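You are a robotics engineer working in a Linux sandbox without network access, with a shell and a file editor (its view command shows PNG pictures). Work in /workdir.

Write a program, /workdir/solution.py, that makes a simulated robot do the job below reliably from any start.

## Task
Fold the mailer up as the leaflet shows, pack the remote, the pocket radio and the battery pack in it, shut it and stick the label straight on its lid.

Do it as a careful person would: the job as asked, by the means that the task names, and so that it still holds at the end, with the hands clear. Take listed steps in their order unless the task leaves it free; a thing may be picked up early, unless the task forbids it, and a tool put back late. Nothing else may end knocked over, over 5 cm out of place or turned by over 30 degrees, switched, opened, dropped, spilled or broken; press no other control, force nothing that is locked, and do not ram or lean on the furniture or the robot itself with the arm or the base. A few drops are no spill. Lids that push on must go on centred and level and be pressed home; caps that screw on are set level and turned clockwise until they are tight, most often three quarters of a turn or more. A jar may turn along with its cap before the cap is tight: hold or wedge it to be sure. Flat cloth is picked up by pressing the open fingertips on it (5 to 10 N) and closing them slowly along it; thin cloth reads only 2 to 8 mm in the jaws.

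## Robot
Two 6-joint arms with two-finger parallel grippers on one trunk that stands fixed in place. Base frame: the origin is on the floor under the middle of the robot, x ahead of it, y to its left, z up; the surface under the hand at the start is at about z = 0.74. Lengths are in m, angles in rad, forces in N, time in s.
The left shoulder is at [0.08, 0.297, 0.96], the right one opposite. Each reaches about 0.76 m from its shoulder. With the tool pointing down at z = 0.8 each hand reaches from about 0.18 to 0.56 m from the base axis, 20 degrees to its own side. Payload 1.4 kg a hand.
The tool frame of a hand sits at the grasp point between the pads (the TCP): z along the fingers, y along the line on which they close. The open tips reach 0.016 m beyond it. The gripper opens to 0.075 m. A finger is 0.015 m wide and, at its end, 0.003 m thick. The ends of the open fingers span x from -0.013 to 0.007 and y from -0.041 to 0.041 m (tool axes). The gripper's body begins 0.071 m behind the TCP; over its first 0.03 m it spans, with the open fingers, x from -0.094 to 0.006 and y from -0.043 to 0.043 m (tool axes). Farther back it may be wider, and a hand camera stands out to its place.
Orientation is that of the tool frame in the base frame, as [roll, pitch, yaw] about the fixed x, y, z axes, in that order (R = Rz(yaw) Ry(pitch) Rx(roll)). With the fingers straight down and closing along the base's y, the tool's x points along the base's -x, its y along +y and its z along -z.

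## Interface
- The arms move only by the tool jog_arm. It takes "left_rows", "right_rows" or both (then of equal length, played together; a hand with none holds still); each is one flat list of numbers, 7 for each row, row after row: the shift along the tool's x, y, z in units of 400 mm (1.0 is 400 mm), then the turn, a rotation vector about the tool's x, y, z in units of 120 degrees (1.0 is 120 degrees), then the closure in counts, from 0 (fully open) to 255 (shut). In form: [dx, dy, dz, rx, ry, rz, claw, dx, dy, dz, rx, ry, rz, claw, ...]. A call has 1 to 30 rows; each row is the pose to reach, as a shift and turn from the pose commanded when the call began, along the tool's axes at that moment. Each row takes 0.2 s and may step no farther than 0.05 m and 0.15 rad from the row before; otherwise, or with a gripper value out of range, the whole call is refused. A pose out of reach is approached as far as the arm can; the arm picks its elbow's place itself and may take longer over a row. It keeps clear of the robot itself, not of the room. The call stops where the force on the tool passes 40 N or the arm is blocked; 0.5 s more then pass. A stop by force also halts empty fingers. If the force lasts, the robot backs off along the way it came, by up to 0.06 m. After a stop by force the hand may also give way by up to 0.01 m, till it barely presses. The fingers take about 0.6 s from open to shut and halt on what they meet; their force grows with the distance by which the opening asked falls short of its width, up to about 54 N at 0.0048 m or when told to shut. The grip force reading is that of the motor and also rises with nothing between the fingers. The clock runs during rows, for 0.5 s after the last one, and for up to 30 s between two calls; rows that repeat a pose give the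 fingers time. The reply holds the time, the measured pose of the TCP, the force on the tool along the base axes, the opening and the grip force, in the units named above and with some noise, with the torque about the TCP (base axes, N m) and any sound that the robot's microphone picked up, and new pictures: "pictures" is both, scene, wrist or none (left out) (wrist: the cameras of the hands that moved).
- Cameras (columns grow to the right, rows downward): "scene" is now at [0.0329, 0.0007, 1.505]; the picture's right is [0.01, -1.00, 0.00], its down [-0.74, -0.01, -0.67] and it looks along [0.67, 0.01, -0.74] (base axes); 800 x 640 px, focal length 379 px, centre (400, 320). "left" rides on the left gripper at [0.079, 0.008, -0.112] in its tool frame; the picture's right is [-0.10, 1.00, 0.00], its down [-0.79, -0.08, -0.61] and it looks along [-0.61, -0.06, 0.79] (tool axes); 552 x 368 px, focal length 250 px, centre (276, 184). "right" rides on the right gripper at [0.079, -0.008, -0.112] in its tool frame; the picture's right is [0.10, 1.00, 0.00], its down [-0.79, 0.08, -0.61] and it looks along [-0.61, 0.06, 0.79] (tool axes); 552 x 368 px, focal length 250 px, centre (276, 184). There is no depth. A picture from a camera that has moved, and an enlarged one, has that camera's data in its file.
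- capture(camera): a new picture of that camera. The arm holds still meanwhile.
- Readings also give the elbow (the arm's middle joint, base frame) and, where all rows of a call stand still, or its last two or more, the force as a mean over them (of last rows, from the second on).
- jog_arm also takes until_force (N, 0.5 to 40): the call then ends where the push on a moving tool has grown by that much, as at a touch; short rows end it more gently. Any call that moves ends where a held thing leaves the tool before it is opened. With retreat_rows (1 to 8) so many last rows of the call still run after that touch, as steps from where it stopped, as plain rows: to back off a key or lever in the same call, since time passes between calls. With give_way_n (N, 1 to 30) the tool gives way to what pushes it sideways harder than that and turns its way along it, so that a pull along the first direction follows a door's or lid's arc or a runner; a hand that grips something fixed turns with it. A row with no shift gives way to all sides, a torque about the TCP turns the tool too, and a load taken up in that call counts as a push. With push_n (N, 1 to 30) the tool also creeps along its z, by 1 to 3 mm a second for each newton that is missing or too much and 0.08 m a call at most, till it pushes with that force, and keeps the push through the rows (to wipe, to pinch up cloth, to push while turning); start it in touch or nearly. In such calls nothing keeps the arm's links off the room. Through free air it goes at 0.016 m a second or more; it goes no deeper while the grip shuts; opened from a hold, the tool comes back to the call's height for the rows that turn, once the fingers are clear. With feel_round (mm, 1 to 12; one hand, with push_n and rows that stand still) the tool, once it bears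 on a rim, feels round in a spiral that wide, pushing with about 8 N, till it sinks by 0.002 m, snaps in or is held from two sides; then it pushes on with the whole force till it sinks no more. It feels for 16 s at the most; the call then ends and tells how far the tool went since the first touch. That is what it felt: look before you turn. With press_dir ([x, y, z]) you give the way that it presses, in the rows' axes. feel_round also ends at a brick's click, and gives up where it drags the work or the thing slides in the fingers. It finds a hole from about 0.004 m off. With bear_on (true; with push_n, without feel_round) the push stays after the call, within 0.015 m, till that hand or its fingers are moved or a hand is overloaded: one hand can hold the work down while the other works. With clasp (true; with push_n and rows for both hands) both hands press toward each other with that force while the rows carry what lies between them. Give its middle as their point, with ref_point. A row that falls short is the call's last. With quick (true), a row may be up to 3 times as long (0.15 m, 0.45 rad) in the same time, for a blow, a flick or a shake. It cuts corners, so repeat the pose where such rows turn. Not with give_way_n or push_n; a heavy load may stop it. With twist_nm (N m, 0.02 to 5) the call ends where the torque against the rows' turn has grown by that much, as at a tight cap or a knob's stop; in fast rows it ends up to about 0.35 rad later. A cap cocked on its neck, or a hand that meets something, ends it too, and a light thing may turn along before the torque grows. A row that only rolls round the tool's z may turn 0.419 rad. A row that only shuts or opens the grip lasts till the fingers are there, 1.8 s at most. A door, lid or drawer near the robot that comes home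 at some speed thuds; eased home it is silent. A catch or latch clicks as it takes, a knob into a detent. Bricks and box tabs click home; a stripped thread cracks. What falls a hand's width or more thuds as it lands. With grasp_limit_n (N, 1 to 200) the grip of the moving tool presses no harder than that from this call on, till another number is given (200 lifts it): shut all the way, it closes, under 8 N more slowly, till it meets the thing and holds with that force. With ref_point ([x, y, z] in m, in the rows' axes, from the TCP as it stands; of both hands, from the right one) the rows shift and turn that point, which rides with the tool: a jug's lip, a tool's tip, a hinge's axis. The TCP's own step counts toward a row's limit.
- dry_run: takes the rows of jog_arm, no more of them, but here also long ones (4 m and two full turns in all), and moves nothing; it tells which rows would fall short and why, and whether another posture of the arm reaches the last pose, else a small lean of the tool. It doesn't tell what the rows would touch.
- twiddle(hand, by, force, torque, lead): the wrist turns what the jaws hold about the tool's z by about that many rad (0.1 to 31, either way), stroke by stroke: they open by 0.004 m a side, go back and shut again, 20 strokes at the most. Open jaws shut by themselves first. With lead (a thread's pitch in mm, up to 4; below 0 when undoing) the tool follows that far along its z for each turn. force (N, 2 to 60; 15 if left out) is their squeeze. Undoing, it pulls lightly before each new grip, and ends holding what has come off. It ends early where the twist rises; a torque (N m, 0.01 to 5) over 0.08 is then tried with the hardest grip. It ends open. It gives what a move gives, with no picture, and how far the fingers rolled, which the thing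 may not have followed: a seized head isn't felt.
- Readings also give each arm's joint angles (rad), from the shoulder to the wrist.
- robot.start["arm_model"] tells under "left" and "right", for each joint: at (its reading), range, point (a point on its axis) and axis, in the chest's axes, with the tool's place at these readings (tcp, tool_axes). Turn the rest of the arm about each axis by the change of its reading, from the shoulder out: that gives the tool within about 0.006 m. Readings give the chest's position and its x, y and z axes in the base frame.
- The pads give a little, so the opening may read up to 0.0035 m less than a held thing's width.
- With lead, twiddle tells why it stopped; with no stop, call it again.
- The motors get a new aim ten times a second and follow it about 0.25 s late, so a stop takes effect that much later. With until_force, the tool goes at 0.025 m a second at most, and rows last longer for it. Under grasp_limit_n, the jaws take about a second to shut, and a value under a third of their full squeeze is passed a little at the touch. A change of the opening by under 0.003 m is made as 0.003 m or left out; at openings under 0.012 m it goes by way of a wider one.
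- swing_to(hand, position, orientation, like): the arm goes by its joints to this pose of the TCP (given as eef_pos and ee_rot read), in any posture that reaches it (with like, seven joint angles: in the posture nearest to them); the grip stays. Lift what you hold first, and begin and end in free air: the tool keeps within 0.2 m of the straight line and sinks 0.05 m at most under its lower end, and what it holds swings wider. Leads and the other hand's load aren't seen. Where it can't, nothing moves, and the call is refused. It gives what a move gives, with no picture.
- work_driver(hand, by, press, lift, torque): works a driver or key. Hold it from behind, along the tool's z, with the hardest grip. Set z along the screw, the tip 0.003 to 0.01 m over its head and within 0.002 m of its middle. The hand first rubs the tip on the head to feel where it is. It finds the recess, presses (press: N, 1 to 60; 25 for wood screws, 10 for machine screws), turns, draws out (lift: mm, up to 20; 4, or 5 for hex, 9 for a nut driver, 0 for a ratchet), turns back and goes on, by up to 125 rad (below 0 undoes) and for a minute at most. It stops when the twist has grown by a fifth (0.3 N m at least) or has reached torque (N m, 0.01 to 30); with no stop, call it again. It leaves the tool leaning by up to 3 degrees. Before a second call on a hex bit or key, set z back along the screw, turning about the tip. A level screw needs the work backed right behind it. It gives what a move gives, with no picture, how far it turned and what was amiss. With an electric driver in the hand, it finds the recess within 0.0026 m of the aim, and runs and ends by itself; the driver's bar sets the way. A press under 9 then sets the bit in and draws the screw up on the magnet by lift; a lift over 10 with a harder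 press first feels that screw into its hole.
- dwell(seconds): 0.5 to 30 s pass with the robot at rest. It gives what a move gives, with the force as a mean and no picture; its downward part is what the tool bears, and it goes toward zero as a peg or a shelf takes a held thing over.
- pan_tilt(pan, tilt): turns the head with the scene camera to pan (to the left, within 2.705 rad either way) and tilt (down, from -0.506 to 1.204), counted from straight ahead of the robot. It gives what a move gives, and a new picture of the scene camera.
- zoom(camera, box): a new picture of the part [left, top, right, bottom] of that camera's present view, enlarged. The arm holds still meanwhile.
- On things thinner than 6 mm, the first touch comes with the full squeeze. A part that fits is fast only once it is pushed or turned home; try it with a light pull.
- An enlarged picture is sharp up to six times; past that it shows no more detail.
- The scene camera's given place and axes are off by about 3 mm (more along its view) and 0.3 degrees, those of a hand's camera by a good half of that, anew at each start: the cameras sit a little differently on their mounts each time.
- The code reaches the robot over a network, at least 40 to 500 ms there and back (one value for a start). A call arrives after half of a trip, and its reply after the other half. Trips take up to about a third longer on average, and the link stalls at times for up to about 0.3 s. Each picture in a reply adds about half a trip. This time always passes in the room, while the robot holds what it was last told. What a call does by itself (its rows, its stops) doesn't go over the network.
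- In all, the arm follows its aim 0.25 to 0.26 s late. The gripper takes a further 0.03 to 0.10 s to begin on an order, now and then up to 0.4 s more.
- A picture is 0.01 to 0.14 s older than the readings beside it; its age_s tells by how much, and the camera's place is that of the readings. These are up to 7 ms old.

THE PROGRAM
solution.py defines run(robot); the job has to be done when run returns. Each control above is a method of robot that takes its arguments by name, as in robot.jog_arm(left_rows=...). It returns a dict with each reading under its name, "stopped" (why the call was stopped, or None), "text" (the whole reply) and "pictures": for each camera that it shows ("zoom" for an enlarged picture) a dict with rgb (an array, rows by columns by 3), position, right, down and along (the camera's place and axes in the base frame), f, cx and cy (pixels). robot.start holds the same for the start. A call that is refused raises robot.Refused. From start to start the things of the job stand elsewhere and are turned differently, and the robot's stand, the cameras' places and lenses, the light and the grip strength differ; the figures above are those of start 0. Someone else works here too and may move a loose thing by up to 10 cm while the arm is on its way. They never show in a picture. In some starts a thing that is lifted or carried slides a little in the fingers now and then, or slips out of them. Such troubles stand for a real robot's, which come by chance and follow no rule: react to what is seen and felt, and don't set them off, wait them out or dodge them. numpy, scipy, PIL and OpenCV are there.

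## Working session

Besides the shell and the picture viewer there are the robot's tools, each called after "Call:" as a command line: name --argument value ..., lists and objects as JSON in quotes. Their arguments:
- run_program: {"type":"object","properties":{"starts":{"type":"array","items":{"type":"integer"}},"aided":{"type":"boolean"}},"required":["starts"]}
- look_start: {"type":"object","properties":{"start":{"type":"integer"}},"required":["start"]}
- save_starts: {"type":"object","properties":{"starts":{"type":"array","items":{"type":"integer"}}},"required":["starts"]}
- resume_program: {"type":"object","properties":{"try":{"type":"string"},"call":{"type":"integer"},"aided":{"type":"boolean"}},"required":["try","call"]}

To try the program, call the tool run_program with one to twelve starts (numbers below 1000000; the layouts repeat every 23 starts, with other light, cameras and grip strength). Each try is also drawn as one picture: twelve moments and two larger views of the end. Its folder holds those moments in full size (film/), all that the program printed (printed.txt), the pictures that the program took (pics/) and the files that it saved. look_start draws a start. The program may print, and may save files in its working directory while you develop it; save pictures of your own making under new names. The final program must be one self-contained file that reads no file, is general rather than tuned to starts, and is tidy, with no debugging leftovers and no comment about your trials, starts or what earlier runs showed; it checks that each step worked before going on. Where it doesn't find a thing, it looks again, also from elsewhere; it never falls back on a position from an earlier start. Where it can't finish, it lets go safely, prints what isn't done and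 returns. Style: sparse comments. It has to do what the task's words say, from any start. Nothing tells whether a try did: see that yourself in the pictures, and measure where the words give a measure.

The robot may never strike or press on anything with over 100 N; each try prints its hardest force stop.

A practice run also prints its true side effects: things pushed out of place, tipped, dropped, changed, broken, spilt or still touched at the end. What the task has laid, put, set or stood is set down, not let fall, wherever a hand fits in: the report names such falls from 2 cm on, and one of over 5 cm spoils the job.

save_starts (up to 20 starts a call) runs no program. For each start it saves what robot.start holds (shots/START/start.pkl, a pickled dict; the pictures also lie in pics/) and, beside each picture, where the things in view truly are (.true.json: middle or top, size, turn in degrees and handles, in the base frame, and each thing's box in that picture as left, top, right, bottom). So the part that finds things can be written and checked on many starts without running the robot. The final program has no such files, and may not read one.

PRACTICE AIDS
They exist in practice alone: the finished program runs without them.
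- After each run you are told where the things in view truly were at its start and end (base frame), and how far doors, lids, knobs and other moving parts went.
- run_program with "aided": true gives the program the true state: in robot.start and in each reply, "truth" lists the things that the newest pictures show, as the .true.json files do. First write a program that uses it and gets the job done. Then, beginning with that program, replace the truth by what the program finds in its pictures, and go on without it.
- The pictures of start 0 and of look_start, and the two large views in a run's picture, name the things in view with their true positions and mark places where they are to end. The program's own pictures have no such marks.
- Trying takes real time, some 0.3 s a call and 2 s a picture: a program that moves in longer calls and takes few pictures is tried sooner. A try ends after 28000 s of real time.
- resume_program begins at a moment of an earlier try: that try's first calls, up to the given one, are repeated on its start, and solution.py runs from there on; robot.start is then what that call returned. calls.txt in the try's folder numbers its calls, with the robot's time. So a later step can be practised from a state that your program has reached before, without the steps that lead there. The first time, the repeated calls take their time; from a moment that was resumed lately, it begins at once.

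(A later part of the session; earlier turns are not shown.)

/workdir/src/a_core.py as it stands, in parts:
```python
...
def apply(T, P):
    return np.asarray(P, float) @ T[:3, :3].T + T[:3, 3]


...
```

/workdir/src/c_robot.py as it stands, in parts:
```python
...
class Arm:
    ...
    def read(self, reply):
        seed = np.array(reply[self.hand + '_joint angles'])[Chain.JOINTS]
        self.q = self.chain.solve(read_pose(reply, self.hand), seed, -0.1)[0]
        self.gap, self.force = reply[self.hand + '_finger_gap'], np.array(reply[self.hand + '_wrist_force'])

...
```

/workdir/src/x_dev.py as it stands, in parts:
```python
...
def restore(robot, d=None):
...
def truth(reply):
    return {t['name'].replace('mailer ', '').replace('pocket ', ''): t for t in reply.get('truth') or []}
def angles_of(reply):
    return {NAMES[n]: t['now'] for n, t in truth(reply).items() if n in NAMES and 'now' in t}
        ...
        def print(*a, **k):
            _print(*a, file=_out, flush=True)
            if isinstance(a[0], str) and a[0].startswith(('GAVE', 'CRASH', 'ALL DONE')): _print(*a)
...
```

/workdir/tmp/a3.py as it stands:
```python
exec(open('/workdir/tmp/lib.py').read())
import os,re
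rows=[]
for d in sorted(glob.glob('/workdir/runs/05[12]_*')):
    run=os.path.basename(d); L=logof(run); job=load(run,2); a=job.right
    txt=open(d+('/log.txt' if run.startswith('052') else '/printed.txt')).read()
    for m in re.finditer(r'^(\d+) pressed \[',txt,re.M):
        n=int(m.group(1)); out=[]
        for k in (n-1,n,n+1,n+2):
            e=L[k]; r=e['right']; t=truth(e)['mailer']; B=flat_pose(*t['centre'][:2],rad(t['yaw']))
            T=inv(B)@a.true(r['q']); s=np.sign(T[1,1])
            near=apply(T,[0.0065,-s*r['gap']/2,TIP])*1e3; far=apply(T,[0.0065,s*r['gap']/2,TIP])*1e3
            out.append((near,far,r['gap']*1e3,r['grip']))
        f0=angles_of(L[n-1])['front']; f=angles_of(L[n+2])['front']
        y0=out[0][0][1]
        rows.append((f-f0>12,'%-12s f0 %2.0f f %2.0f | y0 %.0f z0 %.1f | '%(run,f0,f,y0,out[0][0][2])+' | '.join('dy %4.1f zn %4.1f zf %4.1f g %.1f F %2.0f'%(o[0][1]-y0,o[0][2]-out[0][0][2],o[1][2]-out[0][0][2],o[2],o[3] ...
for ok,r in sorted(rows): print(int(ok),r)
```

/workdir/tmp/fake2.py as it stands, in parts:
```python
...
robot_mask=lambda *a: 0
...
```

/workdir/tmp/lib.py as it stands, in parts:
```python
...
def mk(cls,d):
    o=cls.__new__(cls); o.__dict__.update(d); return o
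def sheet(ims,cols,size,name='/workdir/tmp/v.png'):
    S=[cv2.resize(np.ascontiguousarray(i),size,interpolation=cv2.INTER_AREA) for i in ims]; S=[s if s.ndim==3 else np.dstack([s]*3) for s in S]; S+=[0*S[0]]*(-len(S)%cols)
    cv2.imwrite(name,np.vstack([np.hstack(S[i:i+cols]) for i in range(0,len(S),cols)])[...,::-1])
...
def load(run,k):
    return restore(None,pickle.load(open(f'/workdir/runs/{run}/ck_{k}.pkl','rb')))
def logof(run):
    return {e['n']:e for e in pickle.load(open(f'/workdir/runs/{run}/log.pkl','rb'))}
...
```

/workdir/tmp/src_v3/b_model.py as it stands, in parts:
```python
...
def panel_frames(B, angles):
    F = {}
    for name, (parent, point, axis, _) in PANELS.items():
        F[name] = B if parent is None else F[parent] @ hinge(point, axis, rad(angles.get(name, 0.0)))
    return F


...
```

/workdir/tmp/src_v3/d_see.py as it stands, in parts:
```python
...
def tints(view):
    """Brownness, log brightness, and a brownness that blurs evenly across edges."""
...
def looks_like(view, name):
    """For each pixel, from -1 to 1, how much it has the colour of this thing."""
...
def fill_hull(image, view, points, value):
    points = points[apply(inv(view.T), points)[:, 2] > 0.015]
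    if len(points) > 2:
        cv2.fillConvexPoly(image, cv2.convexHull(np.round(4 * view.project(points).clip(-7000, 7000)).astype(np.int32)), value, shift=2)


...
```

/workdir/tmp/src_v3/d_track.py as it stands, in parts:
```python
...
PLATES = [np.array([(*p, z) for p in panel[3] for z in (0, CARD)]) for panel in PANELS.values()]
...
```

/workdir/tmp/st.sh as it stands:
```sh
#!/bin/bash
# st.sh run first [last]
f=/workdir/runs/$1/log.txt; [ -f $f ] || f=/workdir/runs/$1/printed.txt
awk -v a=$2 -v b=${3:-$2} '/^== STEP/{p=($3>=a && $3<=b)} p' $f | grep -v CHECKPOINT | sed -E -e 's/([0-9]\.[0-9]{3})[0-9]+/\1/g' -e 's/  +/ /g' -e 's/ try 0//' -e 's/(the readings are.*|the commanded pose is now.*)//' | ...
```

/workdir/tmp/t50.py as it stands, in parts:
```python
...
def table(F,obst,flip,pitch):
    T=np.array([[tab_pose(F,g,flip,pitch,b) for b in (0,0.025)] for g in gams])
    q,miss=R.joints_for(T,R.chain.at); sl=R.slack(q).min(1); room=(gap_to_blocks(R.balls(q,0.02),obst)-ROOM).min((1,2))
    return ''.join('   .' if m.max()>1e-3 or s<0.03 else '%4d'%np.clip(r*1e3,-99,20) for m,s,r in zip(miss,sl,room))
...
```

```bash
cd /workdir && python3 tmp/a3.py; grep -c "click" runs/052_start3/log.txt; grep -n "heard" runs/052_start{3,6}/log.txt | cut -c1-170 | head
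```

```text
0 051_start8   f0 -0 f  0 | y0 -119 z0 -1.4 | dy -4.5 zn -1.3 zf  1.0 g 74.3 F  0 | dy -2.4 zn -1.1 zf  0.9 g 67.4 F 11 | g 57.6 F 0
0 051_start8   f0 -0 f  0 | y0 -120 z0 -1.2 | dy -4.3 zn -2.0 zf  0.3 g 74.8 F  0 | dy -2.1 zn -1.4 zf  0.8 g 66.1 F  7 | g 56.2 F 0
0 052_start1   f0 -0 f  0 | y0 -133 z0 1.0 | dy -7.4 zn -3.7 zf -2.1 g 74.6 F  0 | dy -4.8 zn -3.2 zf -1.7 g 66.5 F  9 | g 56.1 F 0
0 052_start11  f0 -0 f  0 | y0 -131 z0 -0.3 | dy -5.1 zn -1.4 zf  0.7 g 74.7 F  0 | dy -4.0 zn -1.2 zf  0.6 g 67.0 F 12 | g 58.0 F 0
0 052_start7   f0  0 f  0 | y0 -133 z0 -0.4 | dy -9.1 zn -3.6 zf -2.4 g 74.6 F  0 | dy -7.4 zn -3.2 zf -2.4 g 67.1 F 10 | g 56.7 F 0
0 052_start7   f0  0 f  0 | y0 -133 z0 -0.9 | dy -7.6 zn -2.5 zf -1.5 g 74.2 F  0 | dy -7.3 zn -2.1 zf -1.7 g 66.6 F 10 | g 58.1 F 0
0 052_start7   f0  0 f  0 | y0 -134 z0 -0.2 | dy -7.7 zn -3.4 zf -2.5 g 74.8 F  0 | dy -5.5 zn -3.0 zf -2.3 g 67.3 F 12 | g 58.1 F 0
0 052_start7   f0  0 f  0 | y0 -134 z0 -0.4 | dy -9.0 zn -3.7 zf -2.8 g 74.8 F  0 | dy -5.3 zn -3.3 zf -2.4 g 67.3 F 11 | g 57.5 F 0
1 051_start0   f0 -0 f 20 | y0 -128 z0 -0.5 | dy -4.5 zn -2.4 zf  1.1 g 74.6 F  0 | dy -2.8 zn -2.0 zf  0.7 g 66.3 F  4 | g 61.1 F 20
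1 051_start0   f0 16 f 38 | y0 -125 z0 -0.6 | dy -3.4 zn -2.5 zf  0.3 g 74.6 F  0 | dy -1.4 zn -1.7 zf  0.7 g 67.3 F 11 | g 59.0 F 21
1 051_start11  f0 -0 f 20 | y0 -132 z0 -0.3 | dy -4.3 zn -1.4 zf  0.7 g 74.5 F  0 | dy -3.4 zn -1.5 zf  0.4 g 66.8 F 12 | g 60.5 F 16
1 051_start11  f0 15 f 36 | y0 -128 z0 -0.4 | dy -5.3 zn -1.7 zf  0.5 g 74.7 F  0 | dy -4.9 zn -1.4 zf  0.4 g 66.8 F 10 | g 59.0 F 10
1 051_start2   f0 -0 f 19 | y0 -131 z0 -0.4 | dy -2.6 zn -1.5 zf  1.4 g 74.5 F  0 | dy -0.8 zn -1.5 zf  1.0 g 66.5 F  8 | g 60.4 F 17
1 051_start5   f0 -0 f 20 | y0 -126 z0 0.3 | dy -6.6 zn -1.6 zf -0.4 g 74.5 F  0 | dy -5.4 zn -1.1 zf -0.5 g 67.8 F 15 | g 60.2 F 17
1 051_start6   f0 -0 f 19 | y0 -133 z0 -0.6 | dy -1.7 zn -0.8 zf  1.7 g 74.8 F  0 | dy  0.1 zn -0.6 zf  1.7 g 66.4 F  8 | g 60.9 F 13
1 051_start6   f0 12 f 32 | y0 -130 z0 -0.5 | dy -3.5 zn -0.6 zf  2.0 g 74.8 F  0 | dy -2.0 zn -0.7 zf  1.7 g 65.8 F  7 | g 59.7 F 22
1 051_start8   f0  0 f 20 | y0 -119 z0 -1.1 | dy -4.1 zn -1.3 zf  0.6 g 74.8 F  0 | dy -1.9 zn -1.5 zf  0.5 g 67.3 F 13 | g 60.6 F 22
1 051_start8   f0 19 f 40 | y0 -114 z0 -1.7 | dy -5.1 zn -1.0 zf  1.3 g 74.5 F  0 | dy -3.7 zn -0.9 zf  1.2 g 66.1 F  7 | g 58.6 F 8
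1 052_start0   f0 -0 f 19 | y0 -127 z0 -1.0 | dy -3.9 zn -2.0 zf  1.0 g 74.9 F  0 | dy -1.8 zn -1.5 zf  1.0 g 66.3 F  8 | g 61.4 F 20
1 052_start1   f0  0 f 19 | y0 -134 z0 1.3 | dy -5.0 zn -3.9 zf -2.4 g 74.3 F  0 | dy -3.7 zn -3.7 zf -2.3 g 66.1 F  7 | g 60.1 F 15
1 052_start1   f0 14 f 35 | y0 -130 z0 0.9 | dy -6.6 zn -3.6 zf -2.2 g 74.9 F  0 | dy -5.4 zn -3.6 zf -2.1 g 67.2 F  9 | g 58.8 F 14
1 052_start10  f0 -0 f 19 | y0 -133 z0 0.4 | dy -4.0 zn -2.1 zf -0.0 g 74.3 F  0 | dy -2.8 zn -1.9 zf -0.2 g 66.8 F 11 | g 60.3 F 15
1 052_start11  f0  0 f 20 | y0 -131 z0 -0.4 | dy -5.0 zn -1.6 zf  0.6 g 74.7 F  0 | dy -3.6 zn -1.3 zf  0.4 g 67.0 F  9 | g 60.0 F 18
1 052_start11  f0 13 f 34 | y0 -129 z0 -0.5 | dy -5.2 zn -1.5 zf  0.6 g 74.5 F  0 | dy -3.2 zn -1.4 zf  0.3 g 67.3 F  8 | g 59.2 F 11
1 052_start2   f0 -0 f 20 | y0 -131 z0 -0.2 | dy -2.2 zn -1.8 zf  0.8 g 74.5 F  0 | dy -1.7 zn -1.5 zf  1.1 g 65.7 F  6 | g 60.4 F 21
1 052_start3   f0 -0 f 20 | y0 -130 z0 0.4 | dy -8.4 zn -2.1 zf -0.7 g 74.1 F  0 | dy -5.7 zn -1.5 zf -0.1 g 66.0 F  7 | g 60.1 F 17
1 052_start4   f0  0 f 20 | y0 -131 z0 -0.4 | dy -5.5 zn -2.4 zf -0.7 g 74.5 F  0 | dy -2.6 zn -2.6 zf -0.9 g 66.1 F  8 | g 60.2 F 15
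1 052_start5   f0  0 f 20 | y0 -127 z0 -0.4 | dy -6.7 zn -1.2 zf  0.0 g 74.5 F  0 | dy -5.3 zn -1.1 zf -0.1 g 67.8 F 15 | g 60.2 F 18
1 052_start6   f0 -0 f 20 | y0 -132 z0 -0.8 | dy -3.0 zn -0.5 zf  2.4 g 74.8 F  0 | dy -1.9 zn -0.3 zf  2.1 g 65.8 F  5 | g 60.9 F 20
1 052_start6   f0 13 f 34 | y0 -130 z0 -0.7 | dy -3.9 zn -0.4 zf  2.5 g 74.2 F  0 | dy -3.2 zn -0.4 zf  1.8 g 67.3 F  9 | g 59.7 F 23
1 052_start7   f0  0 f 19 | y0 -133 z0 -0.6 | dy -8.7 zn -4.3 zf -3.3 g 74.8 F  0 | dy -6.0 zn -3.4 zf -2.5 g 67.3 F 12 | g 59.4 F 15
1 052_start8   f0  0 f 20 | y0 -120 z0 -1.1 | dy -2.9 zn -1.1 zf  1.1 g 74.6 F  0 | dy -1.8 zn -1.0 zf  1.0 g 67.3 F 12 | g 60.4 F 21
1 052_start9   f0  5 f 27 | y0 -128 z0 -0.2 | dy -4.0 zn -1.7 zf  0.3 g 74.6 F  0 | dy -3.2 zn -1.3 zf  0.6 g 66.4 F  6 | g 60.5 F 17
1 052_start9   f0 -0 f 19 | y0 -128 z0 -0.3 | dy -5.4 zn -1.2 zf  0.8 g 74.6 F  0 | dy -4.2 zn -1.2 zf  0.9 g 66.0 F  2 | g 59.6 F 17
2
runs/052_start3/log.txt:164:  ! 222 jog_arm ['heard: click, click']
runs/052_start3/log.txt:187:  ! 257 jog_arm ['heard: click, click']
runs/052_start6/log.txt:269:  ! 364 jog_arm ['heard: click, click']
```

```bash
cd /workdir && cat > tmp/a4.py <<'E'
exec(open('/workdir/tmp/lib.py').read())
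for s in range(12):
    job=load(f'052_start{s}',2); T,h=job.things['leaflet']
    e=apply(T,[[-h[0],-h[1],-h[2]],[-h[0],h[1],-h[2]]])
    L=logof(f'052_start{s}'); t=[truth(v) for v in L.values() if v.get('truth')]
    lf=next((x for d in t for n,x in d.items() if 'leaflet' in n),None)
    try: j3=load(f'052_start{s}',3); b3=j3.B[:2,3]
    except Exception: b3=None
    print(s,'low',job.low.round(3),'high',job.high.round(3),'leaflet edge',e[:,:2].round(3).tolist(),'work',job.stations['work'][:2,3],'B',job.B[:2,3],b3, lf and (lf['centre'],lf['size'],lf['yaw'],lf['tilt']))
E
python3 tmp/a4.py; W=170 tmp/st.sh 052_start2 2 3 | head -40
```

```text
0 low [ 0.231 -0.574] high [0.948 0.722] leaflet edge [[0.755, -0.107], [0.768, 0.397]] work [0.39 0.03] B [0.3978 0.0328] [0.4041 0.0318] ([0.853, 0.112, 0.873], [0.42, 0.193, 0.265], -92.0, 0)
1 low [ 0.228 -0.577] high [0.948 0.716] leaflet edge [[0.789, -0.158], [0.752, 0.343]] work [0.39 0.13] B [0.3899 0.1283] [0.4279 0.1233] None
2 low [ 0.231 -0.73 ] high [0.948 0.563] leaflet edge [[0.796, -0.34], [0.705, 0.148]] work [0.39 0.  ] B [0.3963 0.0004] [ 0.4082 -0.0027] ([0.838, -0.042, 0.873], [0.42, 0.193, 0.265], -79.0, 0)
3 low [ 0.231 -0.676] high [0.948 0.617] leaflet edge [[0.796, -0.26], [0.723, 0.235]] work [0.39 0.  ] B [ 0.3938 -0.0024] [ 0.4037 -0.0047] None
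4 low [ 0.228 -0.631] high [0.948 0.662] leaflet edge [[0.714, -0.176], [0.766, 0.333]] work [0.39 0.06] B [0.384  0.0623] [0.3919 0.0612] ([0.832, 0.05, 0.873], [0.42, 0.193, 0.265], -95.0, 0)
5 low [ 0.234 -0.676] high [0.948 0.617] leaflet edge [[0.776, -0.398], [0.736, 0.102]] work [0.39 0.  ] B [ 0.3852 -0.0074] [ 0.3957 -0.0097] None
6 low [ 0.279 -0.724] high [0.948 0.569] leaflet edge [[0.787, -0.283], [0.804, 0.209]] work [0.424 0.   ] B [0.427  0.0022] [ 0.4524 -0.0031] None
7 low [ 0.228 -0.733] high [0.948 0.563] leaflet edge [[0.779, -0.338], [0.779, 0.157]] work [0.39 0.  ] B [ 0.3913 -0.0013] None None
8 low [ 0.24  -0.622] high [0.948 0.671] leaflet edge [[0.773, -0.212], [0.773, 0.289]] work [0.39 0.01] B [0.3968 0.0082] [0.41   0.0063] ([0.856, 0.027, 0.873], [0.42, 0.193, 0.265], -90.0, 0)
9 low [ 0.282 -0.769] high [0.948 0.524] leaflet edge [[0.809, -0.357], [0.761, 0.133]] work [0.427 0.   ] B [ 0.4287 -0.0034] [ 0.4431 -0.0063] ([0.875, -0.084, 0.873], [0.42, 0.193, 0.265], -84.0, 0)
10 low [ 0.228 -0.73 ] high [0.948 0.563] leaflet edge [[0.796, -0.355], [0.74, 0.138]] work [0.39 0.  ] B [ 0.39   -0.0023] [ 0.3971 -0.0037] None
11 low [ 0.279 -0.574] high [0.948 0.719] leaflet edge [[0.816, -0.217], [0.836, 0.26]] work [0.424 0.   ] B [0.4305 0.0056] [0.4729 0.0021] None
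== STEP 2 crease the front wall
84 down [ 32.968 -136.676 -0.042 ] r [29 -100 7] aim [29 -101 4] F [-0 -1 5] (398 4 -92) 
85 touch [ 43.020 -121.087 -0.152] r [39 -84 8] aim [47 -83 4] F [0 -1 4] (405 2 -91) 
86 pressed [ 46.214 -127.379 -1.988] r [42 -90 2] aim [83 -131 -36] F [1 0 22] (409 1 -91) 
87 squeezed 0.065 [ 45.670 -125.872 -1.631] r [41 -93 2] aim [83 -132 -36] F [0 -1 21] (410 1 -91) 
88 lifted 0.060 20.6 [ 44.480 -124.330 20.127] r [39 -95 13] aim [69 -101 -29] F [0 -6 20] (410 1 -91) front=20
89 lifted 0.06 18.2 [ 43.608 -117.947 33.142] r [38 -91 20] aim [62 -79 -32] F [0 -7 18] (410 1 -91) front=33
90 lifted 0.06 16.8 [ 43.455 -112.363 40.304] r [38 -87 23] aim [60 -69 -37] F [-1 -5 17] (410 1 -91) front=41
91 waited 0.06 r [38 -87 23] aim [60 -69 -37] F [-1 -3 19] (410 1 -91) 
95 LOOK17 share 0.90 at [408 -3 -91] moved [0 -3 2] err [-2 -4 0] front:18/19 | front=19
== STEP 3 crease the back wall
 choose the lid l [20.0, 0.4] room 6 slack 0.34
98 seesaw r [33 -113 2] aim [34 -114 -7] F [3 -4 6] (410 1 -91 t2) front=2
100 under l [-101 216 45] aim [-103 218 49] F [-0 4 -2] (410 1 -91) front=11
 choose a place to hold the mailer r [0.0, 25.0, 140.0, 45.0, -60.0] room 16 slack 0.94
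102 hold r [6 23 2] aim [58 -46 -75] F [3 -4 19] (411 2 -91) 
103 lifted l [-95 16 173] aim [-94 18 175] F [-1 6 -1] (411 2 -91) 
107 LOOK18 share 0.88 at [409 -2 -91] moved [1 1 -0] err [-2 -4 0] back:0/0 | 
crease the back wall: 30 degrees short
 choose the lid l [25.0, 0.4] room 4 slack 0.49
110 seesaw r [31 -112 2] aim [34 -114 -7] F [3 -4 5] (411 2 -91 t2) front=2
112 under l [-101 215 42] aim [-103 220 46] F [0 2 -1] (411 2 -91) front=10
 choose a place to hold the mailer r [0.0, 25.0, 140.0, 45.0, -60.0] room 16 slack 0.94
114 hold r [4 23 2] aim [58 -46 -75] F [4 -5 19] (411 2 -91) 
115 lifted l [-92 17 171] aim [-92 19 174] F [-0 4 -1] (411 2 -91) 
119 LOOK19 share 0.90 at [409 -2 -91] moved [0 0 0] err [-2 -4 0] back:-0/0 | 
crease the back wall: 30 degrees short
 choose the lid l [25.0, 0.4] room 4 slack 0.49
122 seesaw r [32 -111 2] aim [34 -114 -7] F [2 -1 6] (411 2 -91 t1) front=2
124 under l [-101 218 45] aim [-103 220 46] F [-0 4 -0] (411 2 -91) front=9
 choose a place to hold the mailer r [0.0, 25.0, 140.0, 45.0, -60.0] room 16 slack 0.94
126 hold r [5 24 2] aim [58 -46 -76] F [3 -4 19] (411 2 -91) 
127 lifted l [-92 18 173] aim [-92 19 174] F [0 5 -0] (411 2 -91) 
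131 LOOK20 share 0.88 at [410 -2 -91] moved [0 0 0] err [-1 -4 0] back:0/0 | 
crease the back wall: 30 degrees short
 choose the lid l [25.0, 0.4] room 4 slack 0.49
134 seesaw r [32 -114 2] aim [34 -114 -7] F [2 -2 8] (411 2 -91 t1) front=1
136 under l [-102 217 44] aim [-103 220 46] F [-0 1 -1] (411 2 -91) front=9
 choose a place to hold the mailer r [0.0, 25.0, 140.0, 45.0, -60.0] room 16 slack 0.94
138 hold r [4 22 2] aim [58 -46 -76] F [4 -5 20] (412 3 -91) 
```

```bash
cd /workdir && cat > tmp/a5.py <<'E'
exec(open('/workdir/tmp/lib.py').read())
import os,re
for d in sorted(glob.glob('/workdir/runs/05[12]_*'))+sorted(glob.glob('/workdir/runs/049_*')):
    run=os.path.basename(d)
    if not os.path.exists(d+'/ck_7.pkl'): continue
    L=logof(run); out=[]
    def last(n,name):
        for k in range(n,0,-1):
            if k in L and name in angles_of(L[k]): return angles_of(L[k])[name]
        return np.nan
    for k in (6,7,9,13,14,15,16):
        if os.path.exists(f'{d}/ck_{k}.pkl'):
            n=pickle.load(open(f'{d}/ck_{k}.pkl','rb'))['calls']; out.append('%d: b%.0f f%.0f'%(k,last(n,'back'),last(n,'front'))+(' topR%.0f topL%.0f'%(last(n,'topR'),last(n,'topL')) if k>14 else ''))
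    txt=open(d+('/log.txt' if os.path.exists(d+'/log.txt') else '/printed.txt')).read()
    print(run,' | '.join(out),'clicks',txt.count('heard: click'))
E
python3 tmp/a5.py; W=150 tmp/st.sh 052_start6 13 15
```

```text
051_start0 6: b149 f78 | 7: b68 f90 | 9: b73 f90 clicks 0
051_start11 6: b98 f78 | 7: b81 f90 | 9: b82 f89 | 13: b81 f88 | 14: b82 f88 | 15: b82 f88 topR48 topL52 | 16: b92 f89 topR48 topL51 clicks 2
051_start2 6: b90 f78 | 7: b73 f90 | 9: b80 f89 clicks 0
051_start5 6: b90 f78 | 7: b73 f90 | 9: b77 f90 clicks 0
051_start6 6: b83 f78 | 7: b65 f90 | 9: b66 f89 | 13: b65 f88 | 14: b65 f88 | 15: b66 f88 topR18 topL20 | 16: b84 f89 topR18 topL20 clicks 2
052_start0 6: b142 f41 | 7: b66 f91 | 9: b64 f91 | 13: b68 f88 | 14: b84 f90 | 15: b84 f87 topR76 topL17 | 16: b88 f90 topR76 topL81 clicks 1
052_start10 6: b146 f38 | 7: b65 f89 | 9: b66 f89 | 13: b68 f88 | 14: b86 f89 | 15: b88 f88 topR80 topL23 | 16: b88 f90 topR81 topL82 clicks 2
052_start11 6: b87 f23 | 7: b65 f89 | 9: b66 f89 | 13: b72 f84 | 14: b80 f85 | 15: b80 f82 topR32 topL23 clicks 0
052_start3 6: b145 f45 | 7: b65 f90 | 9: b66 f90 | 13: b70 f87 | 14: b89 f88 | 15: b87 f87 topR82 topL22 | 16: b87 f89 topR82 topL81 clicks 2
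052_start5 6: b86 f23 | 7: b65 f86 | 9: b66 f86 clicks 0
052_start6 6: b142 f40 | 7: b66 f89 | 9: b66 f89 | 13: b67 f88 | 14: b83 f89 | 15: b84 f87 topR79 topL27 | 16: b88 f89 topR79 topL81 clicks 1
052_start8 6: b142 f41 | 7: b64 f92 | 9: b63 f92 | 13: b67 f88 | 14: b84 f88 | 15: b85 f88 topR78 topL18 | 16: b84 f89 topR78 topL75 clicks 0
052_start9 6: b143 f40 | 7: b66 f89 | 9: b66 f89 | 13: b70 f89 | 14: b86 f90 clicks 0
== STEP 13 stand the back wall up
271 carried l [-19 -67 6] aim [-48 -104 -25] F [-2 -5 16] (427 49 -90) 
272 LOOK37 share 0.91 at [424 50 -90] moved [0 0 0] err [-3 1 0] topL:39/26 innerL:14/24 | 
 choose the lid r [165.0, 50.0, 45.0] room -4 slack 0.39 wingR:-4@1/fin12
 ! 274 jog_arm ['the left forearm leant on something, up to 4 N']
274 upright r [86 58 155] aim [75 14 142] F [1 13 0] (419 44 -95 t2) front=92 wingR=-5 lid=24 flap=-8
276 LOOK38 share 0.91 at [418 46 -94] moved [-7 -5 -4] err [-2 1 -1] back:83/83 topL:39/27 innerL:14/25 innerR:13/23 | front=89 wingR=-1 back=83
== STEP 14 lock the right side
279 carried l [-15 -63 6] aim [-48 -100 -26] F [1 1 17] (430 47 -88) lid=19
280 LOOK39 share 0.92 at [427 49 -88] moved [3 -1 2] err [-3 2 -0] topL:39/27 innerL:14/25 | 
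 choose the side r [-35.0, 28.0] room -13 slack 0.78 flap:-13@3/arm7
282 roll (np.float64(52.935), np.float64(44.832), 42, 42, 0.06, 2) r [159 -29 80] aim [157 -28 80] F [1 0 -5] (430 48 -88) outerR=57
283 roll (72, np.float64(67.416), 42, 30, 0.06, 3) r [116 -32 80] aim [117 -34 76] F [2 -2 -1] (430 48 -88) topR=25 innerR=26 outerR=85
284 roll (88, 90, 42, 12, 0.056, 4) r [98 -35 62] aim [99 -42 53] F [2 -2 3] (430 48 -88) topR=60 innerR=41 outerR=90
285 roll (90, 98, 40, 0, 0.054, 6) r [95 -37 59] aim [99 -49 47] F [1 -1 4] (430 48 -88) topR=69 innerR=46
286 roll (90, 118, 42, 0, 0.052, 8) r [92 -41 41] aim [102 -54 29] F [-0 1 4] (430 48 -88) topR=78 innerR=57
287 roll (90, 135, 42, 0, 0.042, 10) r [91 -41 32] aim [105 -59 14] F [0 -0 5] (430 48 -88) topR=87
288 gap 0.033 0.032 1.0 r [89 -35 21] aim [95 -45 8] F [1 0 5] (430 48 -88) innerR=63 topR=91
289 gap 0.026 0.025 3.6 r [94 -34 20] aim [98 -45 8] F [-3 2 4] (430 48 -88) innerR=70 bearR=91 bearL=83
 ! 290 jog_arm ['stopped in row 3 (right hand): the held thing left the tool; 
292 gap 0.019 0.018 0.2 r [96 -33 20] aim [102 -45 8] F [2 0 4] (432 48 -88) innerR=95 topR=75
 ! 293 jog_arm ['stopped in row 3 (right hand): the held thing left the tool; 
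295 gap 0.014 0.013 8.3 r [98 -33 20] aim [101 -40 14] F [4 -5 4] (433 47 -88) innerR=104 topR=70
 ! 296 jog_arm ['stopped in row 4 (right hand): the held thing left the tool; 
298 gap 0.010 0.010 1.5 r [100 -31 17] aim [107 -47 1] F [-0 1 6] (433 47 -88) innerR=109
299 gap 0.010 0.010 3.0 r [100 -28 11] aim [112 -55 -18] F [1 1 11] (433 47 -88) 
301 gap 0.014 0.013 0.5 r [99 -31 17] aim [101 -40 14] F [-0 2 -2] (433 47 -88) innerR=106
 ! 302 jog_arm ['stopped in row 4 (right hand): the held thing left the tool; 
304 gap 0.01 0.009 5.3 r [101 -31 16] aim [108 -47 1] F [-1 4 5] (434 47 -88) innerR=110
305 gap 0.01 0.009 5.6 r [101 -31 15] aim [113 -55 -18] F [2 1 13] (434 47 -88) innerR=107 topR=73
307 gap 0.014 0.014 0.1 r [101 -31 17] aim [101 -40 14] F [0 3 -1] (434 47 -88) 
308 gap 0.009 0.009 2.0 r [101 -29 15] aim [108 -47 1] F [-2 5 2] (434 47 -88) innerR=104
309 gap 0.009 0.009 1.5 r [101 -27 9] aim [113 -55 -18] F [1 2 10] (434 47 -88) innerR=101 topR=79
311 gap 0.014 0.014 0.1 r [99 -31 17] aim [101 -40 14] F [0 2 -1] (433 47 -88) 
 ! 312 jog_arm ['stopped in row 5 (right hand): the held thing left the tool; 
 ! 313 jog_arm ['stopped in row 1 (right hand): the held thing left the tool; 
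 ! 314 jog_arm ['stopped in row 2 (right hand): the held thing left the tool; 
318 gap 0.009 0.008 53.9 r [101 -28 14] aim [108 -47 1] F [0 2 4] (435 46 -89) 
319 gap 0.009 0.008 53.5 r [102 -29 14] aim [113 -55 -18] F [1 2 13] (435 46 -89) 
323 LOOK40 share 0.80 at [432 46 -89] moved [4 -2 -1] err [-3 0 0] back:83/nan outerR:95/90 topR:85/79 innerR:95/100 | 
== STEP 15 lock the left side
329 LOOK41 share 0.93 at [431 49 -88] moved [-1 3 1] err [-3 1 -1] topL:38/26 innerL:14/24 | wingL=-1
332 clamped 0.002 r [17 -66 10] aim [20 -64 10] F [-1 2 0] (432 50 -87) 
334 LOOK42 share 0.91 at [429 51 -87] moved [-2 2 1] err [-3 1 0] | 
 choose the side l [-35.0, 28.0] room -9 slack 0.65 flap:-9@3/arm7
336 roll (np.float64(52.616), np.float64(51.978), 42, 42, 0.06, 2) l [-156 -32 77] aim [-153 -29 78] F [-1 2 -2] (432 50 -87) outerL=56
337 roll (72, np.float64(70.989), 42, 30, 0.06, 3) l [-117 -35 74] aim [-116 -36 74] F [-3 -0 0] (432 50 -87) topL=36 innerL=31 outerL=79 bearL=88
338 roll (88, 90, 42, 12, 0.056, 4) l [-99 -39 60] aim [-98 -45 55] F [-4 -4 3] (432 50 -87) topL=59 innerL=44 outerL=90
339 roll (90, 98, 40, 0, 0.054, 6) l [-96 -42 59] aim [-99 -53 50] F [-3 -2 2] (432 50 -87) topL=68
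340 roll (90, 118, 42, 0, 0.052, 8) l [-94 -47 41] aim [-102 -59 34] F [-0 -0 3] (432 50 -87) topL=85 innerL=50
341 roll (90, 135, 42, 0, 0.042, 10) l [-90 -45 34] aim [-105 -65 20] F [1 2 5] (432 50 -87) topL=90
342 gap 0.033 0.031 1.5 l [-90 -35 19] aim [-95 -47 10] F [0 1 6] (432 50 -86) innerL=57 topL=98
 ! 343 jog_arm ['stopped in row 3 (left hand): the held thing left the tool; 
345 gap 0.026 0.026 0.1 l [-94 -34 18] aim [-98 -47 10] F [-1 1 4] (433 50 -86) innerL=72 topL=90
 ! 346 jog_arm ['stopped in row 3 (left hand): the held thing left the tool; 
348 gap 0.019 0.018 0.4 l [-97 -34 18] aim [-101 -47 10] F [-1 3 3] (433 51 -86) innerL=93 topL=77
349 gap 0.014 0.013 0.2 l [-100 -34 19] aim [-101 -41 15] F [1 1 -0] (433 51 -86) innerL=107 topL=70
350 gap 0.010 0.011 6.5 l [-101 -34 18] aim [-107 -50 4] F [-0 -0 8] (433 51 -86) 
351 gap 0.010 0.011 5.2 l [-100 -31 12] aim [-112 -60 -13] F [-0 -1 14] (433 51 -86) 
353 gap 0.014 0.013 0.1 l [-101 -33 18] aim [-101 -41 15] F [0 3 -0] (433 51 -86) 
354 gap 0.01 0.010 3.4 l [-101 -33 15] aim [-107 -50 4] F [0 1 5] (433 51 -86) 
355 gap 0.01 0.010 3.6 l [-100 -30 10] aim [-112 -60 -13] F [-1 2 13] (433 51 -86) 
357 gap 0.014 0.013 0.0 l [-101 -33 17] aim [-101 -41 15] F [-0 3 -2] (433 51 -86) 
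358 gap 0.009 0.009 7.2 l [-101 -33 16] aim [-108 -50 4] F [2 1 8] (433 51 -86) innerL=110
 ! 359 jog_arm ['stopped in row 4 (left hand): the held thing left the tool; 
361 gap 0.009 0.009 4.2 l [-100 -30 9] aim [-112 -60 -13] F [-1 3 10] (434 51 -86) innerL=100 topL=80
363 gap 0.014 0.013 0.0 l [-99 -34 18] aim [-101 -41 15] F [-1 2 -1] (434 51 -86) 
 ! 364 jog_arm ['heard: click, click']
364 gap 0.009 0.009 4.5 l [-101 -34 16] aim [-108 -50 4] F [0 2 7] (434 51 -86) 
365 gap 0.009 0.009 3.8 l [-101 -31 11] aim [-113 -60 -13] F [-1 0 12] (434 51 -86) 
369 LOOK43 share 0.91 unclear at [431 52 -86] moved [2 2 1] err [-3 1 0] back:87/nan outerL:90/90 topL:86/81 innerL:95/98 topR:85/79 | 
371 LOOK44 try 1 share 0.93 at [431 52 -86] moved [2 1 1] err [-3 1 0] back:88/88 outerL:90/90 topL:87/nan innerL:95/98 topR:85/79 | back=88
```

```bash
cd /workdir && cp -r src tmp/src_v4 && cat > tmp/a6.py <<'E'
exec(open('/workdir/tmp/lib.py').read())
d=pickle.load(open('runs/052_start8/v362.pkl','rb')); job=restore(None,d['state']); view=mk(View,d['view']); view.rgb=cv2.imread('runs/052_start8/v362.png')[...,::-1].copy()
mask = robot_mask(view, job.bot.arms)
fill_hull(mask, view, apply(panel_frames(job.B, job.angles)['front'], PLATES[1]), 1)
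ev=looks_like(view,'remote'); b,l,_=tints(view)
print(view.table, truth(d).get('remote'))
sheet([view.rgb,((ev*(1-mask)+1)*127).astype(np.uint8),np.clip((b-view.table[0])*700,0,255).astype(np.uint8),np.clip((l-view.table[1]+1.5)*100,0,255).astype(np.uint8)],2,(600,480))
E
python3 tmp/a6.py; cat tmp/ed.py; sed -n 1,200p tmp/fake2.py
```

```text
(np.float32(-0.054577176), np.float32(5.735206)) {'name': 'remote', 'centre': [0.418, 0.034, 0.751], 'size': [0.135, 0.04, 0.016], 'yaw': -91.0, 'tilt': 0, 'foot_top_z': [0.743, 0.758]}
def sub(f,a,b,n=1):
    f='/workdir/src/'+f+'.py'; s=open(f).read(); assert s.count(a)>=1,(f,a); s=s.replace(a,b) if n==0 else s.replace(a,b,n); open(f,'w').write(s)
def cut(f,start,end,new=''):
    f='/workdir/src/'+f+'.py'; s=open(f).read(); i=s.index(start); j=s.index(end,i) if end else len(s); open(f,'w').write(s[:i]+new+s[j:])
"""kinematic dry run of the whole job:  python3 tmp/fake2.py START [first last]"""
import sys,os,pickle,glob,numpy as np,time
exec(''.join(open(f).read() for f in sorted(glob.glob('/workdir/src/[a-x]_*.py'))))
os.makedirs('/tmp/fake',exist_ok=True); os.chdir('/tmp/fake')
N=int(sys.argv[1])
class Refused(Exception): pass
class Fake:
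    Refused=Refused
    def __init__(s):
        s.start=pickle.load(open(f'/workdir/shots/{N}/start.pkl','rb')); s.arms={h:Arm(s.start,h) for h in HANDS}
        s.order={h:a.order.copy() for h,a in s.arms.items()}; s.q={h:a.q.copy() for h,a in s.arms.items()}; s.claw={h:0 for h in HANDS}; s.t=0; s.n=0; s.pics=0
    def reply(s,dt):
        s.t+=dt+0.3; r=dict(clock=s.t,stopped=None,text='',pictures={})
        for h in HANDS:
            T=s.arms[h].chain.frames(s.q[h])[0]
            r[h+'_eef_pos']=T[:3,3].tolist(); r[h+'_ee_rot']=Rotation.from_matrix(T[:3,:3]).as_euler('xyz').tolist()
            r[h+'_joint angles']=np.insert(s.q[h],2,0).tolist(); r[h+'_finger_gap']=max(0.002,round(0.075*(1-s.claw[h]/255),4)); r[h+'_wrist_force']=[0,0,0]; r[h+'_gripper_force']=0
        for k in ('scene','zoom','left','right'): r['pictures'][k]=s.start['pictures']['scene']
        return r
    def check(s):
        A,B=(s.arms[h].balls(s.q[h],0.075*(1-s.claw[h]/255)) for h in HANDS)
        jm=min(np.minimum(s.q[h]-a.chain.range[:,0],a.chain.range[:,1]-s.q[h]).min() for h,a in s.arms.items())
        T=[job.things[n] for n in ('feeder','leaflet','wall') if n in job.things]
        return [jm*1e2,1e3*gap_to_balls(A,B).min(),1e3*gap_to_blocks(np.vstack([A,B]),FIXED[1:]).min(),1e3*gap_to_blocks(np.vstack([A,B]),T).min() if T else 99]
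    def jog_arm(s,**k):
        s.n+=1; rows={h:np.reshape(k[h+'_rows'],(-1,7)) for h in HANDS if h+'_rows' in k}; n=len(next(iter(rows.values()))); assert n<=30
        O=dict(s.order); C=[]
        for i in range(n):
            for h,r in rows.items():
                T=O[h]@pose(rot(r[i,3:6]*rad(120)),r[i,:3]*0.4); d,a=apart(T,s.order[h])
                if d>0.05 or a>0.15: print('   FAKE refused step',h,i,d,a)
                s.order[h]=T; s.q[h],m=s.arms[h].chain.solve(T,s.q[h]); s.claw[h]=r[i,6]
                if m>0.002: print('   FAKE miss',h,i,m)
            if i%2==0 or i==n-1: C.append(s.check())
        c=np.min(C,0)
        if c[0]<1.5 or c[1:].min()<2: print('   call',s.n,'rows',n,list(rows),'joint %.0f arms %.0f stand %.0f things %.0f'%tuple(c),'<<<<<<')
        return s.reply(0.2*n+0.5)
    def __getattr__(s,name):
        if name.startswith('_'): raise AttributeError
        def f(**k): s.n+=1; return s.reply(k.get('seconds',0))
        return f
d=pickle.load(open(f'/workdir/runs/048_start{N}/survey.pkl','rb'))
TR={t['name'].replace('pocket ',''):t for w in d['views'].values() for t in w['truth'] or []}
def get_ready(job):
    job.park(); job.B=d['B']; w=d['views']['all']; v=View.__new__(View); v.__dict__.update(w['view']); v.table=table_tint([v])
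    job.bot.overview=lambda *a: v
    job.measure_room()
    for n in SIZES: job.note(n,shifted(flat_pose(*TR[n]['centre'][:2],rad(TR[n]['yaw'])),0.075*UP*(n=='label')))
    print('low',job.low,'high',job.high)
def look(job,**e):
    job.angles.update(e); job.bot.robot.pics+=1
    if 'last_goal' in globals() and last_goal is not None: pass
Job.get_ready=get_ready; Job.look=look
def search(job,n): return job.note(n,job.places[n])
Job.search=search; Job.spot=lambda job,view,name,near=None,z=None: label_goal(job) if z else None
find_thing=lambda *a,**k: None
holds=lambda arm,name: True
robot_mask=lambda *a: 0
audit_thing=lab=peek=say=checkpoint=lambda *a,**k: None
_sd=set_down
def set_down(job,name,goal,*a):
    _sd(job,name,goal,*a); job.places[name]=flat_pose(*goal[:2,3],yaw_of(goal)); print('  SET',name,goal[:2,3])
def seek_in_box(job,name): job.note(name,job.places[name]); return True
_dn=draw_near
def draw_near(job,name):
    _dn(job,name); F=job.places[name]; job.places[name]=flat_pose(*(F[:2,3]-0.035*unit((F[:3,3]-job.left.chain.point[0])[:2])),yaw_of(F)); print('  DREW',name)
_ins=insist
def insist(job,what,place,holder,action,least):
    bring(job,place,holder); action[0](job,*action[1:])
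_tw=twist
def twist(job,arm,panel,*a):
    h=other(job,arm); b=h.balls(h.joints_for(h.held,h.q)[0],0)
    print('  FAKE holder vs',panel,'%.0f'%(1e3*min(gap_to_blocks(b,panel_blocks(job.B,{**job.angles,'lid':l,panel:x},[n for n in PANELS if n not in (panel,'lid')])).min() for x in range(0,110,10) for l in (0,4))))
    _tw(job,arm,panel,*a)
f=Fake(); job=Job(f); t0=time.time()
dev_run(f,0,int(sys.argv[2]) if len(sys.argv)>2 else 99,job)
print('sim time %.0f calls %d looks %d cpu %.0f'%(f.t,f.n,f.pics,time.time()-t0))
```

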